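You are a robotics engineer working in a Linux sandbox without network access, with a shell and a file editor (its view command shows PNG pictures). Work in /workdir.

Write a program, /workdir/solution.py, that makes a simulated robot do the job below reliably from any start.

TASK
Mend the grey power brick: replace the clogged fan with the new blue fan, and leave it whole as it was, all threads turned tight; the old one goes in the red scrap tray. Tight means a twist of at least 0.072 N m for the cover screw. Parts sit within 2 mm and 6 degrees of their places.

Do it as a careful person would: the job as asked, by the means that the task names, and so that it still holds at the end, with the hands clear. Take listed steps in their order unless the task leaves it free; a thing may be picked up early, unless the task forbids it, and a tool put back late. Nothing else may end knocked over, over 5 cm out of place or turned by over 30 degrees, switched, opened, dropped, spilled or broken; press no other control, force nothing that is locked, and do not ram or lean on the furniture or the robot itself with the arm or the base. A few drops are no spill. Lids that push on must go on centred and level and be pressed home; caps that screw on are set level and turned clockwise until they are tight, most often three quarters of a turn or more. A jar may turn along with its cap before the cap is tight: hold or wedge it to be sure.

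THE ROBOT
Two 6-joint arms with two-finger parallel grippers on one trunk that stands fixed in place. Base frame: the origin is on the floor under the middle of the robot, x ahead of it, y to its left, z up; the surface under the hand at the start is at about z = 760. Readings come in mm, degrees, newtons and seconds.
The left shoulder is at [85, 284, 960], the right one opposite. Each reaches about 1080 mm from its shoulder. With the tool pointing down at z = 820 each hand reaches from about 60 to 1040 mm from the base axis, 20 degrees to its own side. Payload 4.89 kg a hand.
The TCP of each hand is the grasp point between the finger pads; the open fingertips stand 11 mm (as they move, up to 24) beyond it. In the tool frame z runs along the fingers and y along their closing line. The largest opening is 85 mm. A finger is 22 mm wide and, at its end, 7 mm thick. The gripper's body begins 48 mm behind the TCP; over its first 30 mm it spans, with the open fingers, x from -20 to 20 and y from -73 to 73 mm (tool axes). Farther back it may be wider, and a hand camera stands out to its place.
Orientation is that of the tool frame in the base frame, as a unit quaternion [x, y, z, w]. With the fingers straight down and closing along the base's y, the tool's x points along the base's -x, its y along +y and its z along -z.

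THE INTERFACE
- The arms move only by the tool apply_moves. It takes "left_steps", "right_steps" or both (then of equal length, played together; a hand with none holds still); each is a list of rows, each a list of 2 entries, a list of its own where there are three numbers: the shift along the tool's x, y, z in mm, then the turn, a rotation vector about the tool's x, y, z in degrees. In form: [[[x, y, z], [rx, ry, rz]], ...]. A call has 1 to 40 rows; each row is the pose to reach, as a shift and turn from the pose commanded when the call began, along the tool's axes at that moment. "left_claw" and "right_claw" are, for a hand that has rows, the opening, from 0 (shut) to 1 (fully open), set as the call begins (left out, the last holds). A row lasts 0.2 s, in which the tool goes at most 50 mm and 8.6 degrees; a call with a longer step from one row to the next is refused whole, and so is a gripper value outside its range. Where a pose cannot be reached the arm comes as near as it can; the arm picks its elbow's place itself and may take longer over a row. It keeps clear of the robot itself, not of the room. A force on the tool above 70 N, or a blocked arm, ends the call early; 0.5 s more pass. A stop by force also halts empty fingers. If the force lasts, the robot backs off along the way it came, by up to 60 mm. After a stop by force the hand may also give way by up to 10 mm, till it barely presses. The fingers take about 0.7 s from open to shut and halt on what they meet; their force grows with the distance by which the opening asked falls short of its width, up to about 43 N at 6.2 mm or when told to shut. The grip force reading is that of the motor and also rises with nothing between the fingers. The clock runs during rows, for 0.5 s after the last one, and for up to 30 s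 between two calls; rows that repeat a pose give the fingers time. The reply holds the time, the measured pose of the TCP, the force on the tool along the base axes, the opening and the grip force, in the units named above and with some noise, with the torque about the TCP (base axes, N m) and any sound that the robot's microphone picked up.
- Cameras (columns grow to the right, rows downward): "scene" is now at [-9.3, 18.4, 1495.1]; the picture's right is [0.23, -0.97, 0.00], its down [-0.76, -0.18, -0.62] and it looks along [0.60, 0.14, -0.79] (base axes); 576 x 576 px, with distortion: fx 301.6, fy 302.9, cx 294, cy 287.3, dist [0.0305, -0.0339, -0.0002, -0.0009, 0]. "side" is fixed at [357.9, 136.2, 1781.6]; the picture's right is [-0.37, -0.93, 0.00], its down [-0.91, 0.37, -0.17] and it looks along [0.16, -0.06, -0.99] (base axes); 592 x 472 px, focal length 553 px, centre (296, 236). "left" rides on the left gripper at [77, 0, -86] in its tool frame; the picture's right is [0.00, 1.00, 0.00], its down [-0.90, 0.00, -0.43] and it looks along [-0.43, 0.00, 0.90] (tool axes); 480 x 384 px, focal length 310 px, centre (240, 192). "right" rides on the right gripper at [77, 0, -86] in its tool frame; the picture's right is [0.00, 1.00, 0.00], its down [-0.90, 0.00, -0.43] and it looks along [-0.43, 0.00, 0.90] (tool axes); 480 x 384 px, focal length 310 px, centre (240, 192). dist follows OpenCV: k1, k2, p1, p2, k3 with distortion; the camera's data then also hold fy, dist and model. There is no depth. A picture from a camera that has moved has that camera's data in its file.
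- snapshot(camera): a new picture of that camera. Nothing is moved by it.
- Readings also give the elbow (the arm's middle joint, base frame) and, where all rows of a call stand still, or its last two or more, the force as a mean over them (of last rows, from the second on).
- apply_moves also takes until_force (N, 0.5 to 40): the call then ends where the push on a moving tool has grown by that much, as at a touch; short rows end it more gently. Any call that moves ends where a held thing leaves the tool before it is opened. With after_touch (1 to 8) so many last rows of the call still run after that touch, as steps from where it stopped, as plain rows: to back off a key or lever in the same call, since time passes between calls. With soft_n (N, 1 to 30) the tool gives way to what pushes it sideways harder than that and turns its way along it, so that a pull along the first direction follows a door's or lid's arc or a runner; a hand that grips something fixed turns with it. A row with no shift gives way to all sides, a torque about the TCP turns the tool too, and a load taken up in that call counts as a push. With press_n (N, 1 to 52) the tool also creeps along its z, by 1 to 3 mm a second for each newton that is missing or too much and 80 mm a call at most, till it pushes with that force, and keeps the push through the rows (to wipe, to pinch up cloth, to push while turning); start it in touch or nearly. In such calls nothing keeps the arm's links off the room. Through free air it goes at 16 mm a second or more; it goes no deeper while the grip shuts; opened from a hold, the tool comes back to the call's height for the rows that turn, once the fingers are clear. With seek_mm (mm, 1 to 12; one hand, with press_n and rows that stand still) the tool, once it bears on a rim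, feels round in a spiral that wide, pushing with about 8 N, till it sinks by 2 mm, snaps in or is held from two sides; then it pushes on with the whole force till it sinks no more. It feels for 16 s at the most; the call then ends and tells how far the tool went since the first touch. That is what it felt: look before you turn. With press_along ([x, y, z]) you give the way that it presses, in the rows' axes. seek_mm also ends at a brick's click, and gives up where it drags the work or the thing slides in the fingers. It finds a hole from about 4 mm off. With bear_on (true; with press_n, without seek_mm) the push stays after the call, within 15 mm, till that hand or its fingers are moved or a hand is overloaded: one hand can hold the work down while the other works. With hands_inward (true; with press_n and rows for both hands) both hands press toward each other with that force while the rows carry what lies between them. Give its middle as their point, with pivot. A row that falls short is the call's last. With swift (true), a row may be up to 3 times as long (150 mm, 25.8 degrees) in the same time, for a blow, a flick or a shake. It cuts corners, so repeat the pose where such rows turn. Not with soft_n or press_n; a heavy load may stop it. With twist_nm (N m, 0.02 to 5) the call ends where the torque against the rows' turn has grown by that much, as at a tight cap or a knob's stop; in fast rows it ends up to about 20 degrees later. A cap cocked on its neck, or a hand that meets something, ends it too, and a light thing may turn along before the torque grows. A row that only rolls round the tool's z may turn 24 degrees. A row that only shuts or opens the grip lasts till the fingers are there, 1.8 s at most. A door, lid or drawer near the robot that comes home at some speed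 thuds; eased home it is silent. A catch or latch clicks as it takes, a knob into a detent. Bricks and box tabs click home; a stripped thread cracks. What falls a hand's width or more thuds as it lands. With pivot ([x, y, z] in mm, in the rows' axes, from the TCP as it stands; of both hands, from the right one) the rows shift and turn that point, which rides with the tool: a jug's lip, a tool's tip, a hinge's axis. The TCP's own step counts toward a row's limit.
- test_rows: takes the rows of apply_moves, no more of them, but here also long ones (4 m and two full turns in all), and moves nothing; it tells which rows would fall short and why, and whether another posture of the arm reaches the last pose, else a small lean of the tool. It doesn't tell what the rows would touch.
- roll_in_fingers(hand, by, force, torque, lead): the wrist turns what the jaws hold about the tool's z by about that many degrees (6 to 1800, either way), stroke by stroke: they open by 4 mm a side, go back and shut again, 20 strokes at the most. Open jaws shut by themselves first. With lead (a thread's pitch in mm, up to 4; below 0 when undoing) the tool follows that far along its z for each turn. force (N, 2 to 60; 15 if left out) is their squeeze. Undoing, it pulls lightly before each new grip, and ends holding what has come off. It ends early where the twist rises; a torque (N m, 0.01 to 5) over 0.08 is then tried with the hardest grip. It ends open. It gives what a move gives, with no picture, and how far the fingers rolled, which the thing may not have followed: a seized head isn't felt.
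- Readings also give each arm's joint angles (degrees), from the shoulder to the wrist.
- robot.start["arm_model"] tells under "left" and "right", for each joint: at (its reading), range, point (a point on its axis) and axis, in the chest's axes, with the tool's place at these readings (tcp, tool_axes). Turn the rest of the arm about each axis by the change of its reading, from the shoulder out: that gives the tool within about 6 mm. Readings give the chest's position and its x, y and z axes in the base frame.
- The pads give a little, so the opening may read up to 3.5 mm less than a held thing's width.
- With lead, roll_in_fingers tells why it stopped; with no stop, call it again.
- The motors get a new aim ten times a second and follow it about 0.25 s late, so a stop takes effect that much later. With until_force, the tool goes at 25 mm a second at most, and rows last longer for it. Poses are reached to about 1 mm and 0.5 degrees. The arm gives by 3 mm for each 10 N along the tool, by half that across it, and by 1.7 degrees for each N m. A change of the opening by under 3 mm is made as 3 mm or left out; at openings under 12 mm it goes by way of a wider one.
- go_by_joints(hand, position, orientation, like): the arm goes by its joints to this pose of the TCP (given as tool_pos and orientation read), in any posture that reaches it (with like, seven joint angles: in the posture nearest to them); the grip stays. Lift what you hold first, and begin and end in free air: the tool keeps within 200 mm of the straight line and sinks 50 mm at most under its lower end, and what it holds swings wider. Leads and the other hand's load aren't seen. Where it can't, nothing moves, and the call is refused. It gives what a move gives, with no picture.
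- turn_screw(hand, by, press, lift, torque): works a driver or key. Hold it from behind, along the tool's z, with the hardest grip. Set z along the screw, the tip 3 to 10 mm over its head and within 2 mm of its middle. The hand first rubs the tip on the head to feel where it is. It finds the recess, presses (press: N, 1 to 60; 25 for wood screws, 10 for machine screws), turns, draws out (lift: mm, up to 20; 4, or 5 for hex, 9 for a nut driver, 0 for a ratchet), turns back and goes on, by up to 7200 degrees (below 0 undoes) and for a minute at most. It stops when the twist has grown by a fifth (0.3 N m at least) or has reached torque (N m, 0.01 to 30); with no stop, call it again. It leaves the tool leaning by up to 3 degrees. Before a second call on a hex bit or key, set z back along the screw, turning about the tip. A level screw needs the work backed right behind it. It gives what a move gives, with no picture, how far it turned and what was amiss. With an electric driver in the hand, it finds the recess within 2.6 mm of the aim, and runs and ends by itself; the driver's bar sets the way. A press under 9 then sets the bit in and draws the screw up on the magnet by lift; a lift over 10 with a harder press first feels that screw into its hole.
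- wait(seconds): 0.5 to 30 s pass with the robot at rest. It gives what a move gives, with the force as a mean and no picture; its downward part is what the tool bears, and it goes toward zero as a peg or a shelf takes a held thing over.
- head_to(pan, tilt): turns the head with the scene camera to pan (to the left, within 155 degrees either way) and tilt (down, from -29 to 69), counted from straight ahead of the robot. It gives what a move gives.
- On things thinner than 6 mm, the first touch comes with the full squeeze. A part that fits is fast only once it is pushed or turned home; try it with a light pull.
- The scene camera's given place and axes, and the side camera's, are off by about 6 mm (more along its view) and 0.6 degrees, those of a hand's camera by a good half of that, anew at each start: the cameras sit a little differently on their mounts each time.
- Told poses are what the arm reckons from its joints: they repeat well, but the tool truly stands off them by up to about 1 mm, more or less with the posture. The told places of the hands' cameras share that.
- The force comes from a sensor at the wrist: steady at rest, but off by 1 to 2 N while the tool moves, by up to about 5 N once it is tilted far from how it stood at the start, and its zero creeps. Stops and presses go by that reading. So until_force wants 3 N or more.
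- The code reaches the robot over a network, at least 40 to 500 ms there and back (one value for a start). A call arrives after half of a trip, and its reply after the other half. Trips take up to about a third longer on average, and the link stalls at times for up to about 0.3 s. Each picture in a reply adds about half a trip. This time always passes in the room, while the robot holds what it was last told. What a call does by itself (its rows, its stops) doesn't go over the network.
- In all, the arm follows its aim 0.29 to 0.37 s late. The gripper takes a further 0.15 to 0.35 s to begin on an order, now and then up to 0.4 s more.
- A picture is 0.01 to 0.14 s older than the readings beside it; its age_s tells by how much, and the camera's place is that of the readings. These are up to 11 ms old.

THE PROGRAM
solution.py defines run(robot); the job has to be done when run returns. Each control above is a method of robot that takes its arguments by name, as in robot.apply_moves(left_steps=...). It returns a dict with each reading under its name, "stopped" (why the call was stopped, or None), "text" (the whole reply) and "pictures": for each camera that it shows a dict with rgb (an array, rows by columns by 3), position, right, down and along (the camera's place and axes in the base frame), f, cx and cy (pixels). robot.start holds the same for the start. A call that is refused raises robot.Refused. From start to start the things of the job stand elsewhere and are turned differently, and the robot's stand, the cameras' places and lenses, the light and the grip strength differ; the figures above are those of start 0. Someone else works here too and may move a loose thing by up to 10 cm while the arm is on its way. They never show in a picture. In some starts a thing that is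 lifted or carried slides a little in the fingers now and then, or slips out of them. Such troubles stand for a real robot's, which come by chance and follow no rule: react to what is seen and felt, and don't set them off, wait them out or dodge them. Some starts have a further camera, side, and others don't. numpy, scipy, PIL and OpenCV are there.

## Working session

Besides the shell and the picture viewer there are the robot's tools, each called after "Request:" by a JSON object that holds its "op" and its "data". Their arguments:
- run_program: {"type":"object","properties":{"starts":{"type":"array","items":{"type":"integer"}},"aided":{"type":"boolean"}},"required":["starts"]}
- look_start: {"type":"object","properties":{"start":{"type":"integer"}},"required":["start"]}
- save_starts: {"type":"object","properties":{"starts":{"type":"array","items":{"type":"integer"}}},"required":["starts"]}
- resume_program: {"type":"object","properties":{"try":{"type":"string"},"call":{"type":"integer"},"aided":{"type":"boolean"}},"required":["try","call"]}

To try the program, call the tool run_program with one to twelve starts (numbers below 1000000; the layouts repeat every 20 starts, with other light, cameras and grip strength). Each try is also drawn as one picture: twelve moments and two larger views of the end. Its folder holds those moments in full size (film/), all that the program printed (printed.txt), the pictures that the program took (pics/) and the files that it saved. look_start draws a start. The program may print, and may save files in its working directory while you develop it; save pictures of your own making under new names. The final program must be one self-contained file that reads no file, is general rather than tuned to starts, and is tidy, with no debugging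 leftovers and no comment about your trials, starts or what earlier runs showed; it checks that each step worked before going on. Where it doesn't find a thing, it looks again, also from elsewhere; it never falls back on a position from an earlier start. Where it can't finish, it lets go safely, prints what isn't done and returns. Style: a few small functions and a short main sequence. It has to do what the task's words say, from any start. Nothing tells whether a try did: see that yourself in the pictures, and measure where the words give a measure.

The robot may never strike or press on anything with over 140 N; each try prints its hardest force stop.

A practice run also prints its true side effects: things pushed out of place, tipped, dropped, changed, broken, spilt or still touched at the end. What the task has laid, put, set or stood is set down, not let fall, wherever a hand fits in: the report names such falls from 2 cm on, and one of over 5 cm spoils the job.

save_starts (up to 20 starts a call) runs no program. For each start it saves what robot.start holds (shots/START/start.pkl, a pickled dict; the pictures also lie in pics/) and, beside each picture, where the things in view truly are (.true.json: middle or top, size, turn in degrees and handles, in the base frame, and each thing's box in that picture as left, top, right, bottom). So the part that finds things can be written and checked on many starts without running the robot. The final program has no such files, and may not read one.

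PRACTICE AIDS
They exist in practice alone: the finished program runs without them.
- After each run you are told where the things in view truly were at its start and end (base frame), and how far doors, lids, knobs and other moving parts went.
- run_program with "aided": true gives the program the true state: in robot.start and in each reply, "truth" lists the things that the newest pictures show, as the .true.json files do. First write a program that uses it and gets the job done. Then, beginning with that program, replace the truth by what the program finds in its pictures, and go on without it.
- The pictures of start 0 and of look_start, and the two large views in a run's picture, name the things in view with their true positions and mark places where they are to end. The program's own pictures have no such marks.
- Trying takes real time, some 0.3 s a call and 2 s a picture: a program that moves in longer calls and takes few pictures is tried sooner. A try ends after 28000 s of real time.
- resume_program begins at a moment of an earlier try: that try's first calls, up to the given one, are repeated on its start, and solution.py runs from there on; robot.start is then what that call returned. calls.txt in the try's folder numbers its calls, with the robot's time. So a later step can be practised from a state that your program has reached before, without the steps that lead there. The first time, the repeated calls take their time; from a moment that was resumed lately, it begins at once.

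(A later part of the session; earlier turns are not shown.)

View /workdir/dev/a.png

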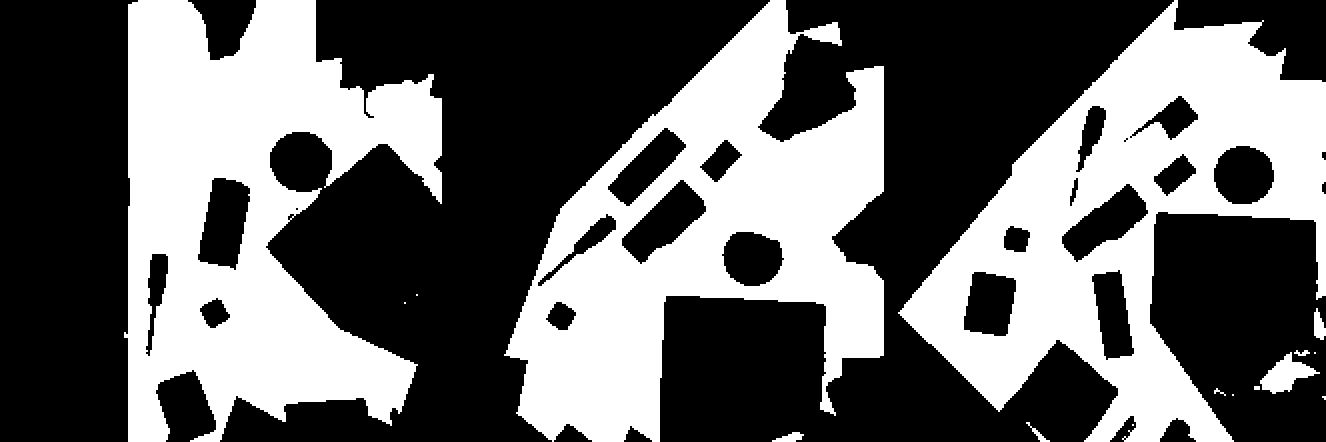

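```bash
cd /workdir; wc -l src/*; cat src/b_hand.py
```

```text
  357 src/a_vision.py
  205 src/b_hand.py
  542 src/c_job.py
   87 src/z_dev.py
 1191 total


# ---------------------------------------------------------------- moving

UP = np.array([0.0, 0.0, 1.0])
DESK, HIGH = 760, 1050      # roughly the desk's height, and a height that clears what stands on it


class Trouble(Exception):
    """A step could not be done."""


class Slipped(Exception):
    """A part has left the fingers; the argument is where it was last."""


def pointing(yaw, pitch=0):
    """Fingers down, the hand's camera looking toward yaw; a negative pitch leans the tips that way."""
    return Rotation.from_euler("ZY", [yaw, 180 + pitch], degrees=True)


def finger_length(opening):
    """How far the fingertips stand beyond the TCP."""
    return np.sqrt(57.15 ** 2 - (opening / 2 - 5.5) ** 2) - 32.9


class Hand:
    """One arm with its gripper and camera."""

    def __init__(self, robot, side):
        self.robot, self.side, self.sign = robot, side, 1 if side == "left" else -1
        self.base = np.add(robot.start["chest position"], robot.start["arm_model"][side]["point"][0])
        self.reply, self.heard = robot.start, ""
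        self.aim, self.pitch = self.position, 0
        self.mount, self.other = np.zeros(6), None
        self.load, self.hold = None, None       # the model of the part held, and its pose in the hand

    def read(self, name):
        return self.reply[f"{self.side}_{name}"]

    @property
    def position(self):
        return np.array(self.read("tool_pos"), float)

    @property
    def force(self):
        return self.read("contact_force")[2]

    @property
    def yaw(self):
        """The heading, counted on through the wrist's whole range."""
        joints = self.read("joint angles")
        across = Rotation.from_quat(self.read("orientation")).apply([0, 1, 0])
        rough = self.sign * (joints[6] - joints[0])
        return rough + wrap(np.degrees(np.arctan2(-across[0], across[1])) - rough)

    def picture(self):
        if self.load:
            self.reply = self.robot.wait(seconds=0.5)
        return remount(self.robot.snapshot(camera=self.side)["pictures"][self.side], self.mount)

    def ahead(self, position):
        """The heading with the wrist in the middle of its range."""
        x, y = position[:2] - self.base[:2]
        return np.degrees(np.arctan2(y, x) + self.sign * np.arcsin(134 / np.hypot(x, y)))

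    def nearest(self, yaw, position, period=360):
        """Of the headings that equal yaw, the easiest for the wrist."""
        return self.ahead(position) + wrap(yaw - self.ahead(position), period)

    def strain(self, yaw, position):
        """How far this heading turns the wrist; it goes to 175."""
        return abs(wrap(yaw - self.ahead(position)))

    def spare(self, position, yaw=0, pitch=0):
        """How much farther from the shoulder, or nearer to it, the tool could go."""
        wrist = position - 242 * pointing(yaw, pitch).apply(UP)
        limit = np.hypot(np.sqrt(817 ** 2 - (wrist[..., 2] - self.base[2]) ** 2) + 100, 134)
        return np.minimum(limit - apart(wrist, self.base), apart(wrist, self.base) - 260)

    def within_reach(self, position):
        """The position, drawn toward the shoulder as far as need be."""
        out = (position - self.base) * [1, 1, 0] / apart(position, self.base)
        return position + out * min(self.spare(position) - 10, 0) * np.sign(apart(position, self.base) - 500)

    def send(self, rows, goal, opening=None, **options):
        """Play rows that end at goal, after setting the opening; tells whether they were stopped."""
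        if opening is not None:
            rows, options[f"{self.side}_claw"] = [np.zeros((2, 3)), *rows], opening / 85
        options[f"{self.side}_steps"] = np.array(rows, float).tolist()
        last = self.load and self.load_pose()
        self.reply = self.robot.apply_moves(**options)
        self.heard += str(self.reply.get("heard", ""))
        stopped = self.reply["stopped"] is not None
        adrift = stopped or "press_n" in options or np.linalg.norm(self.position - goal) > 3
        trust = 1 if adrift else min(0.3 + np.linalg.norm(goal - self.aim) / 300, 1)
        self.aim = goal + trust * (self.position - goal)
        if self.load and (self.read("opening") < self.load.size[1] - 8 or "left the tool" in self.reply["text"]):
            now, self.load = self.load_pose(), None
            raise Slipped(now + (last - now) * min(25 / (apart(last, now) + 1), 0.5))
        return stopped

    def move(self, goal, yaw=None, pitch=None, opening=None, pace=(100, 24), **options):
        """Go straight to a pose, by so many mm and degrees a row; tells whether it was stopped."""
        first, start = self.yaw, Rotation.from_quat(self.read("orientation"))
        turn = 0 if yaw is None else yaw - first
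        self.pitch = self.pitch if pitch is None else pitch
        shift = start.inv().apply(goal - self.aim)
        lean = (pointing(first, self.pitch).inv() * start).as_rotvec(degrees=True)
        need = np.array([np.linalg.norm(shift), abs(turn) + np.linalg.norm(lean)])
        count = int(np.clip(np.ceil((need / pace).max()), 1, 38))
        rows = []
        for share in np.arange(1, count + 1) / count:
            target = pointing(first + share * turn, self.pitch) * Rotation.from_rotvec((1 - share) * lean, degrees=True)
            rows.append((share * shift, (start.inv() * target).as_rotvec(degrees=True)))
        if (need / count > (48, 8.4)).any():
            rows, options["swift"] = rows + rows[-1:], True
        return self.send(rows, goal, opening, **options)

    def open(self, opening):
        self.send([], self.aim, opening)

    def roll(self, by, sink, pace, **options):
        """Shut the fingers and turn them clockwise; tells whether they were stopped."""
        count = int(np.ceil(abs(by) / pace))
        rows = [np.array([sink * UP, by * UP]) * row / count for row in range(1, count + 1)]
        return self.send(rows, self.aim - sink * UP, 0, **options)

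    def fly(self, goal, yaw, pitch=0, opening=None):
        """Go to a pose in free air, high over the desk if the hand is empty and the way is long."""
        if self.load is None and apart(goal, self.aim) > 200:
            if self.aim[2] < HIGH - 20:
                self.move(self.within_reach(np.array([*self.aim[:2], HIGH])))
            self.move(self.within_reach(np.array([*goal[:2], max(goal[2], HIGH)])), yaw, pitch)
        for _ in range(3):
            if self.move(goal, yaw, pitch, opening, (30, 12) if self.load else (100, 24)):
                break
            if np.linalg.norm(self.position - goal) < 4 and abs(self.yaw - yaw) < 3:
                return
        raise Trouble(f"the {self.side} arm is blocked")

    def give_way(self, target):
        """Draw the empty hand back to its own side of a place."""
        x, y = target[:2] - self.base[:2]
        aside = self.base + 340 * heading(np.degrees(np.arctan2(y, x)) + 75 * self.sign) + 140 * UP
        if self.load is None and apart(aside, self.aim) > 170:
            self.fly(aside, self.ahead(aside))

    def travel(self, goal, yaw, pitch=0, opening=None):
        self.other.give_way(goal)
        self.fly(goal, yaw, pitch, opening)

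    def feel_down(self, z, beyond=4):
        """Sink till the tool bears on something, but only so far beyond z; tells how far above z it is."""
        free, (x, y, _) = self.force, self.aim
        touched = self.aim[2] > z + 7 and self.move(np.array([x, y, z + 6]), pace=(5, 8), until_force=8)
        for _ in range(3):
            if touched and self.force > free - 1:
                break
            touched = self.move(np.array([x, y, z - beyond]), pace=(1, 8), until_force=4)
            if not touched:
                break
        return self.position[2] - z

    def wiggle(self, along, across):
        """Run one small loop under a light push, so that the load finds its way into a seat."""
        rows = [[(along * np.sin(a + 1.6), across * np.sin(a), 0), (0, 0, across * np.sin(2 * a))]
                for a in np.linspace(0, 2 * np.pi, 14)]
        self.send(rows + [np.zeros((2, 3))] * 2, self.aim, press_n=3.5)

    def grip(self, model, pose, yaw, spot=None, pitch=0):
        """Take a part across its width; tells whether the fingers have it."""
        width = model.size[1]
        spot = pose[:3] + (finger_length(width) - model.depth) * UP if spot is None else spot
        self.travel(spot - 55 * pointing(yaw, pitch).apply(UP), yaw, pitch, width + 14)
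        if not self.move(spot, yaw, pace=(5, 8), until_force=8):
            self.open(0)
            if -4.5 < self.read("opening") - width < 2:
                self.note_load(model, pose)
                return True
        self.release(width + 14)
        return False

    def release(self, opening, back=55):
        """Open the fingers and draw them back."""
        self.load = None
        self.move(self.aim - back * pointing(self.yaw, self.pitch).apply(UP), opening=opening, pace=(25, 8))

    def note_load(self, model, pose):
        self.load = model
        self.hold = level(local(level(self.position, self.yaw), pose[:3]), pose[3] - self.yaw)

    def load_pose(self):
        return level(place(level(self.position, self.yaw), self.hold[:3]), self.yaw + self.hold[3])

    def raise_load(self, top, pace=10):
        """Lift the load till its top is at this height."""
        self.move(np.array([*self.aim[:2], top - self.hold[2]]), pace=(pace, 8))

    def carry(self, goal):
        """Bring the load over a pose; gives the height of the TCP that would set it there."""
        yaw = self.ahead(goal) + np.clip(wrap(goal[3] - self.hold[3] - self.ahead(goal)), -170, 170)
        x, y, z = place(level(goal[:3], yaw), -self.hold[:3])
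        self.travel(np.array([x, y, self.aim[2]]), yaw, self.pitch)
        return z
```

```bash
cd /workdir; cat src/c_job.py
```

```text
# ---------------------------------------------------------------- finding

class Job:
    """The hands and what is known of the workplace."""

    def __init__(self, robot):
        self.robot = robot
        self.hands = left, right = Hand(robot, "left"), Hand(robot, "right")
        left.other, right.other = right, left
        self.worker = None          # the hand that does the fine work
        self.desk, self.map = DESK, None
        self.brick = self.home = None       # the pose of the brick's foot, now and at first
        self.loose = {NEW_FAN.name: None, TRAY.name: None}      # poses of what lies on the desk
        self.fallen = {}            # where parts were last known that may lie anyhow

    def seat(self, model):
        return level(place(self.brick, model.seat), self.brick[3])

    def on_desk(self, model, pose):
        return level([*pose[:2], self.desk + model.height], pose[3])

    def hand_for(self, pose):
        """The worker if it reaches the place well, else the hand that is nearer."""
        spare = {hand: hand.spare(pose[:3] + 70 * UP) for hand in self.hands}
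        return self.worker if spare.get(self.worker, 0) > 20 else max(spare, key=spare.get)


def look(hand, pose, height):
    """A picture from the long side of a part, with the TCP at that height."""
    yaw = hand.nearest(pose[3] + 90, pose, 180)
    ahead = 42 - 0.3 * (height - pose[2] - 65)
    hand.travel(hand.within_reach(np.array([*pose[:2], height]) + ahead * heading(yaw)), yaw,
                opening=85 if hand.read("opening") < 80 else None)
    return hand.picture()


def learn_mount(hand, model, top):
    """Find from several views of a part how the hand's camera sits; tells whether they agree."""
    pictures, first = [], hand.nearest(top[3], top, 90) - 90
    first -= 90 * (first > hand.ahead(top) - 90)
    for turn, offset in ((0, (25, 0, 85)), (90, (25, 0, 85)), (180, (25, 0, 85)), (270, (25, 0, 85)),
                         (180, (45, 55, 110)), (180, (-15, -55, 110)), (180, (25, 0, 160))):
        yaw = hand.ahead(top) + np.clip(first + turn - hand.ahead(top), -160, 160)
        hand.travel(hand.within_reach(place(level(top[:3], yaw), offset)), yaw)
        pictures.append(hand.picture())
    agreement, change = calibrate(pictures, model, top)
    if agreement > 0.45:
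        hand.mount = hand.mount + change
    return agreement > 0.45


def locate(hand, model, guess, unsure=False):
    """The exact pose of a part that lies level within a hand's length of the guess, or None."""
    misses = 0
    for _ in range(6):
        if unsure or misses or model is TRAY:
            score, guess = match(look(hand, guess, HIGH), model, guess, 135)
            if score < 0.42 or model is TRAY:
                return guess if score > 0.42 else None
        pose = measure(look(hand, guess, guess[2] + 65), model, guess)
        if pose is None:
            misses += 1
            if misses + unsure > 1:
                return None
            continue
        near = apart(pose, guess) < 15 and abs(wrap(pose[3] - guess[3], model.period)) < 20
        guess, unsure, misses = level([*pose[:2], guess[2]], pose[3]), False, 0
        if not hand.mount.any():
            learn_mount(hand, model, guess)
        elif near:
            return guess
    return None


def views(job):
    """Wide pictures of the desk, from ever new places."""
    start = job.robot.start
    yield start["pictures"]["scene"]
    pan, tilt = start["head pan, tilt"]
    for share, turn in ((0.35, 0), (0, 30), (-0.3, -30)):
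        job.robot.head_to(pan=pan + turn, tilt=tilt)
        for hand in job.hands:
            own, other = (np.array([*start[f"{h.side}_tool_pos"][:2], HIGH]) for h in (hand, hand.other))
            spot = own + share * (other - own)
            spot = hand.within_reach(spot + 100 * heading(hand.ahead(spot)))
            hand.travel(spot, hand.ahead(spot), opening=85)
            yield hand.picture()
            yield job.robot.snapshot(camera="scene")["pictures"]["scene"]


def search(job, model):
    """The hand that has found the part somewhere on the desk, and its pose."""
    for picture in views(job):
        for guess in likenesses(picture, model, job.on_desk(model, level([500, 0, 0], 0))):
            hand = job.hand_for(guess)
            pose = locate(hand, model, guess, unsure=True) if hand.spare(guess[:3]) > -80 else None
            if pose is not None:
                return hand, pose
    raise Trouble(f"the {model.name} is not to be seen")


def find(job, model, hand=None):
    """The hand that looks at a loose part, and its pose; it is looked for first where it was last."""
    pose = guess = job.loose.get(model.name)
    if guess is not None:
        hand = hand if hand and hand.spare(guess[:3] + 70 * UP) > 20 else job.hand_for(guess)
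        pose = locate(hand, model, guess)
    if pose is None:
        hand, pose = search(job, model)
    job.loose[model.name] = pose
    job.map.mark(model, pose, bare=False)
    return hand, pose


def look_at_brick(job, model, hand=None):
    """Measure anew where the brick stands, by its cover or by its open case."""
    pose = locate(hand or job.worker, model, job.seat(model))
    if pose is None:
        pose = search(job, model)[1]
    if apart(pose, job.brick) > 10:
        job.map.mark(BRICK, job.brick, bare=True)
    job.brick = level([*pose[:2], job.desk], job.brick[3] + wrap(pose[3] - job.brick[3], model.period))
    job.map.mark(BRICK, job.brick, bare=False)


def survey(job):
    """Find the brick, choose the hand that faces away from its fan's end and map the desk round it."""
    hand, top = search(job, BRICK)
    top = read_way_round(hand.picture(), BRICK, top)
    job.brick = level([*top[:2], job.desk], top[3])
    job.worker = job.hands[int(heading(top[3])[1] > 0)]
    hand, pictures = job.hand_for(top), []
    yaw = hand.ahead(top)
    for offset in ((0, 0), (90, 160), (-130, 160), (-130, -160), (90, -160)):
        spot = hand.within_reach(place(level([*top[:2], HIGH], yaw), (*offset, 0)))
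        hand.travel(spot, hand.ahead(spot))
        pictures.append(hand.picture())
    job.map = DeskMap(pictures, job.brick[:3])


def get_bearings(job):
    """Feel the brick's height, and set the worker's camera right for this place."""
    hand = job.worker
    for _ in range(3):
        look_at_brick(job, BRICK)
        top = job.seat(BRICK)
        hand.travel(top[:3] + 45 * UP, hand.yaw, opening=0)
        job.desk += hand.feel_down(top[2] + finger_length(0) - 2) - 2
        job.brick[2], top[2] = job.desk, job.desk + BRICK.height
        hand.release(85, 30)
        if learn_mount(hand, BRICK, top):
            return
    raise Trouble("the views of the brick do not agree")


# ---------------------------------------------------------------- carrying

CARRY = 48                  # loads are carried just high enough to clear the open brick
END_GRIP, END_LEAN = (79, 0, 26), -30       # where the second hand holds the case, and its lean


def free_spot(job, model, hands):
    """A roomy pose on the desk, near the brick but off the holding hand's way, that the hands reach."""
    points = job.map.points
    along, across, _ = np.moveaxis(local(job.brick, points), -1, 0)
    merit = -apart(points, job.brick)
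    merit[(along > 0) & (along < 130 + model.size[0] / 2) & (abs(across) < 70 + model.size[0] / 2)] -= 1000
    for hand in hands:
        merit[hand.spare(points + 90 * UP) < 35] -= 3000
    merits = {turn: merit + 12 * np.minimum(job.map.room_round(model, job.brick[3] + turn), 42) - abs(turn) / 2
              for turn in (0, 30, -30, 60, -60, 90)}
    turn = max(merits, key=lambda t: merits[t].max())
    spot = job.map.best(merits[turn])
    if job.map.room(spot).min() < model.size[1] / 2 + 10:
        raise Trouble(f"there is no room for the {model.name}")
    return job.on_desk(model, level(spot, job.brick[3] + turn))


def lift(job, hand):
    hand.raise_load(job.desk + CARRY + hand.load.height)


def put_aside(job, hand, next_hand=None):
    """Set the load down on bare desk."""
    model = hand.load
    for tries_left in (2, 1, 0):
        spot = free_spot(job, model, (hand, next_hand or hand))
        job.map.mark(model, spot, bare=False)
        if hand.feel_down(hand.carry(spot), beyond=15) < 12 or not tries_left:
            break
        lift(job, hand)
    job.loose[model.name] = job.on_desk(model, hand.load_pose())
    hand.release(model.size[1] + 14)
    return True


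def drag_clear(job, hand, model, pose):
    """Slide a part by its top to where the fingers get round it."""
    room = job.map.room_round(model, pose[3])
    shift = (job.map.best(6 * np.minimum(room, 24) - apart(job.map.points, pose)) - pose[:3]) * [1, 1, 0]
    hand.travel(pose[:3] + 65 * UP, hand.nearest(pose[3] + 90, pose, 180), opening=24)
    if hand.feel_down(pose[2] + finger_length(24)) > -3:
        hand.move(hand.aim + shift, pace=(4, 8), press_n=6)
    hand.release(24, 60)
    job.loose[model.name] = job.on_desk(model, level(pose[:3] + shift, pose[3]))


def pick_up(job, model, hand, goal):
    """Lift a part off the desk, if possible so that this hand can bring it to the goal as it lies."""
    taker, pose = find(job, model, hand)
    if model in (NEW_FAN, COVER):
        pose = read_way_round(taker.picture(), model, pose)
    job.map.mark(model, pose, bare=True)
    job.map.mark(BRICK, job.brick, bare=False)

    def merit(turn):
        fingers = place(level(pose[:3], pose[3] + turn), [(0, side * (model.size[1] / 2 + 9), 0) for side in (1, -1)])
        strains = [taker.strain(end[3] + turn, end) for end in (pose, goal)]
        return strains[0] < 170, min(job.map.room(fingers).min(), 11), turn % 180 == 0, -max(strains)
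    turn = max(range(0, 360, min(model.period, 180)), key=merit)
    if merit(turn)[1] < 6:
        return drag_clear(job, taker, model, pose)
    if not taker.grip(model, pose, taker.nearest(pose[3] + turn, pose)):
        job.fallen[model.name] = job.loose.pop(model.name)
        return None
    del job.loose[model.name]
    lift(job, taker)
    return taker


def take_out(job, model):
    """Lift a part out of the brick; the other hand holds the case while the hood is pulled off its clips."""
    hand, holder = job.worker, job.worker.other
    look_at_brick(job, BRICK if model is COVER else CASE)
    seat, end = job.seat(model), place(job.brick, END_GRIP)
    if model is HOOD:
        gripped = (holder.grip(CASE, job.seat(CASE), holder.nearest(seat[3] + 180, end), end, END_LEAN)
                   and hand.grip(model, seat, hand.nearest(seat[3], seat), place(job.brick, (26, 0, 60)), -15))
    else:
        gripped = hand.grip(model, seat, hand.nearest(seat[3], seat, 180))
    try:
        if not gripped:
            job.fallen[model.name] = seat
            return None
        empty = hand.force
        hand.raise_load(job.desk + CARRY + model.height + 9 * (model is HOOD), pace=2)
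        if empty - hand.force < 3.5:
            return hand
        hand.feel_down(seat[2] - hand.hold[2])
        hand.release(model.size[1] + 14)
    finally:
        if holder.load:
            holder.release(72, 120)
    if model is COVER:
        undo_screws(job, least=1)
    return None


def rescue(job, model):
    """See how a fallen part lies, and lift it unless it lies flat on the desk or in its seat."""
    last = job.fallen.pop(model.name)
    hand = job.hand_for(last)
    agreement, pose = match_askew(look(hand, last, job.desk + 150), model, job.on_desk(model, last))
    if agreement < 0.4:
        if apart(last, job.seat(model)) > 40:
            job.loose[model.name] = job.on_desk(model, last)
        return None
    if pose[2] < job.desk + model.height + 3 and abs(pose[4:]).max() < 5:
        job.loose[model.name] = job.on_desk(model, pose)
        return None
    if apart(pose, job.seat(model)) < 3:
        return None
    if hand.grip(model, pose, hand.nearest(pose[3], pose, min(model.period, 180))):
        hand.raise_load(max(job.desk + CARRY + model.height, pose[2] + 25))
        return hand
    drag_clear(job, hand, model, pose)
    job.fallen[model.name] = job.loose.pop(model.name)
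    return None


def put_in_tray(job, hand):
    """Set the load on the tray's floor and see that it lies there."""
    model, tray = hand.load, job.loose[TRAY.name]
    yaw = hand.nearest(tray[3] + 90, tray, 180) + hand.hold[3]
    if not -2.5 < hand.feel_down(hand.carry(level([*tray[:2], job.desk + 4 + model.height], yaw))) < 10:
        lift(job, hand)
        return False
    job.fallen[model.name] = pose = hand.load_pose()
    hand.release(model.size[1] + 14)
    return (abs(local(find(job, TRAY, hand)[1], pose[:3])[:2]) < (34, 22)).all()


def measure_load(hand, picture):
    """See how the load sits in the fingers; tells whether it still sits level and at its depth."""
    model, expected = hand.load, hand.load_pose()
    agreement, pose = best_of(refine(picture, model, first, tilt=3, spans=(3.5, 1.8, 0.9))
                              for first in (expected, match(picture, model, expected, 10, 8)[1]))
    if agreement > 0.45:
        hand.note_load(model, pose)
    return agreement > 0.45 and abs(pose[4:]).max() < 2.5 and abs(pose[2] - expected[2]) < 2


def put_on_seat(job, hand):
    """Set the load on its seat in the brick; it must sink all the way."""
    model, seat = hand.load, job.seat(hand.load)
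    awkward = abs(wrap(hand.hold[3], 180)) > 20 or hand.strain(seat[3] - hand.hold[3], seat) > 168
    if awkward or not measure_load(hand, hand.picture()):
        return False
    hand.carry(seat)
    picture = hand.picture()
    if model is not COVER and refine(picture, CASE, job.seat(CASE), spans=(1.8, 0.9))[0] < 0.25:
        return False
    if not measure_load(hand, picture) and model is not HOOD:
        return False
    z = hand.carry(seat)
    gap = hand.feel_down(z)
    for size in (0.7, 1.2, 1.7, 1.0):
        if 1.5 < gap < 9:
            hand.wiggle(size * (0.25 if model is HOOD else 1), size)
            gap = hand.position[2] - z
    if abs(gap) > 2.5:
        lift(job, hand)
        return False
    job.fallen[model.name] = seat
    hand.release(model.size[1] + 14)
    return press_hood(job) if model is HOOD else sits_right(job, model)


def sits_right(job, model):
    seat = job.seat(model)
    agreement, pose = refine(look(job.worker, seat, seat[2] + 65), model, seat, spans=(3.5, 1.8, 0.9))
    if model is not COVER:
        look_at_brick(job, CASE)
    off = local(job.seat(model), pose[:3])
    return agreement > 0.4 and np.hypot(*off[:2]) < 2 + (model is COVER) and off[2] < 3


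def press_hood(job):
    """Press the hood with the fingertips till its clips snap."""
    hand, seat = job.worker, job.seat(HOOD)
    hand.move(seat[:3] + 36 * UP, opening=24)
    hand.feel_down(seat[2] + finger_length(24))
    for force in (22, 32, 42, 52):
        if "snap" not in hand.heard:
            hand.send([np.zeros((2, 3))] * 8, hand.aim, press_n=force)
    hand.release(24, 60)
    return "snap" in hand.heard


def transfer(job, model, target=None):
    """Bring a part from wherever it is to the case, the tray or else bare desk.

    It goes by way of the desk where one grip does not do, and is fetched again if it slips.
    """
    for _ in range(12):
        hand, goal, fallen = job.worker, job.seat(model), model.name in job.fallen
        try:
            if fallen:
                taker = rescue(job, model)
            else:
                loose = model.name in job.loose
                if target is TRAY:
                    hand, goal = find(job, TRAY)
                elif target is CASE and loose:
                    look_at_brick(job, CASE)
                taker = pick_up(job, model, hand, goal) if loose else take_out(job, model)
                hand.heard = ""
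                if taker is hand and (put_in_tray(job, hand) if target is TRAY else put_aside(job, hand)
                                      if target is None else loose and put_on_seat(job, hand)):
                    job.fallen.pop(model.name, None)
                    return
            if taker and taker.load:
                put_aside(job, taker, hand)
        except Slipped as slip:
            job.fallen[model.name] = slip.args[0]
    raise Trouble(f"the {model.name} could not be put in place")


def shift_brick(job, goal):
    """Move the whole brick, just off the desk."""
    for _ in range(5):
        hand = job.hand_for(job.brick)
        look_at_brick(job, BRICK, hand)
        if apart(job.brick, goal) < 7 and abs(wrap(job.brick[3] - goal[3])) < 4:
            return
        top = job.seat(BRICK)
        with suppress(Slipped):
            if hand.grip(BRICK, top, hand.nearest(top[3], top, 180)):
                job.map.mark(BRICK, job.brick, bare=True)
                hand.raise_load(top[2] + 7)
                hand.feel_down(hand.carry(job.on_desk(BRICK, goal)))
                job.brick = level([*hand.load_pose()[:2], job.desk], goal[3])
        hand.release(76, 65)
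    raise Trouble("the brick could not be moved")


# ---------------------------------------------------------------- screws

PITCH = 0.7


class Screw:
    """A screw of the cover between the worker's fingertips; way is 1 to tighten it and -1 to undo it."""

    def __init__(self, job, corner, way):
        self.job, self.hand, self.corner, self.way = job, job.worker, corner, way
        self.spot = self.approach()

    def approach(self):
        """Set the open fingertips on the cover, round the head; gives the TCP's place."""
        for _ in range(3):
            look_at_brick(self.job, BRICK)
            spot = place(self.job.seat(BRICK), (*self.corner, finger_length(15)))
            self.hand.travel(spot + 14 * UP, self.hand.ahead(spot) + 165 * self.way, opening=15)
            gap = self.hand.feel_down(spot[2])
            if abs(gap) < 2.5:
                return spot + gap * UP
            self.let_go()
        raise Trouble("the fingers do not get round a screw")

    def let_go(self):
        self.hand.release(15, 25)

    def held(self):
        return 4 < self.hand.read("opening") < 12

    def stroke(self, by, pace, gap=0.5, **options):
        """Grip the head anew, by gap over the cover, and turn it; tells whether the twist stopped it."""
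        self.hand.move(self.spot + gap * UP, self.hand.ahead(self.spot) + 165 * self.way, opening=15)
        stopped = self.hand.roll(by * self.way, PITCH * by * self.way / 360, pace, **options)
        if not self.held():
            self.let_go()
            self.spot = self.approach()
        return stopped and self.held()

    def comes_up(self):
        """Tell by a light pull whether the screw is out of its thread."""
        hand, spot = self.hand, self.hand.aim
        hand.move(spot + 2.5 * UP)
        pulling, held = hand.force, self.held()
        hand.move(spot)
        hand.open(15)
        return held and hand.force - pulling < 1.4


def undo_screw(job, corner, least):
    screw = Screw(job, corner, -1)
    for strokes in range(1, 15):
        screw.stroke(330, 24)
        if strokes >= least and screw.comes_up():
            return screw.let_go()
    raise Trouble("a screw does not come undone")


def tighten_screw(job, corner):
    """Run a screw down, slowly near its seat, till it stands a good twist; then nip it up."""
    screw = Screw(job, corner, 1)
    for _ in range(4):
        screw.stroke(330, 24, gap=1.3, twist_nm=0.07)       # the thread draws the fingers down
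    for _ in range(18):
        if screw.stroke(110, 3, twist_nm=0.06) and screw.stroke(25, 1, twist_nm=0.085):
            screw.stroke(45, 3, twist_nm=0.15)
            return screw.let_go()
    raise Trouble("a screw does not get tight")


# ---------------------------------------------------------------- the job

def make_room(job):
    """Move the brick, as little as will do, to where both hands can work on it."""
    def spare(feet):
        def at(point):
            return feet + place(level([0, 0, 0], job.brick[3]), point)
        reaches = [job.worker.spare(at((*corner, 72))) for corner in SCREWS]
        return np.min(reaches + [job.worker.other.spare(at(END_GRIP), job.brick[3] + 180, END_LEAN)], 0)
    if spare(job.brick[:3]) < 12:
        job.home = job.brick.copy()
        job.map.mark(BRICK, job.brick, bare=True)
        merit = (10 * np.minimum(spare(job.map.points), 18) - apart(job.map.points, job.brick)
                 + 4 * np.minimum(job.map.room_round(BRICK, job.brick[3]), 22))
        shift_brick(job, level(job.map.best(merit), job.brick[3]))


def undo_screws(job, least=5):
    for corner in SCREWS:
        undo_screw(job, corner, least)


def open_up(job):
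    transfer(job, COVER)
    transfer(job, HOOD)


def scrap_old_fan(job):
    transfer(job, OLD_FAN, TRAY)


def fit_new_fan(job):
    transfer(job, NEW_FAN, CASE)


def close_up(job):
    transfer(job, HOOD, CASE)
    transfer(job, COVER, CASE)


def tighten_screws(job):
    for corner in SCREWS:
        tighten_screw(job, corner)


def put_brick_back(job):
    if job.home is not None:
        shift_brick(job, job.home)


def clear_hands(job):
    """Set down whatever is held, let go and rise."""
    for hand in job.hands:
        with suppress(Slipped, job.robot.Refused):
            if hand.load:
                hand.feel_down(job.desk + hand.load.height - hand.hold[2])
            if hand.aim[2] < HIGH - 20:
                hand.release(min(hand.read("opening") + 14, 85), 40)
                hand.move(hand.within_reach(np.array([*hand.aim[:2], HIGH])))


STEPS = [survey, make_room, get_bearings, undo_screws, open_up, scrap_old_fan, fit_new_fan, close_up,
         tighten_screws, put_brick_back]


def run(robot):
    job, to_do = Job(robot), list(STEPS)
    try:
        while to_do:
            to_do[0](job)
            del to_do[0]
    except (Trouble, Slipped, robot.Refused) as trouble:
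        print(f"Stopped because {trouble}. Not done:", ", ".join(s.__name__.replace("_", " ") for s in to_do))
    clear_hands(job)
```

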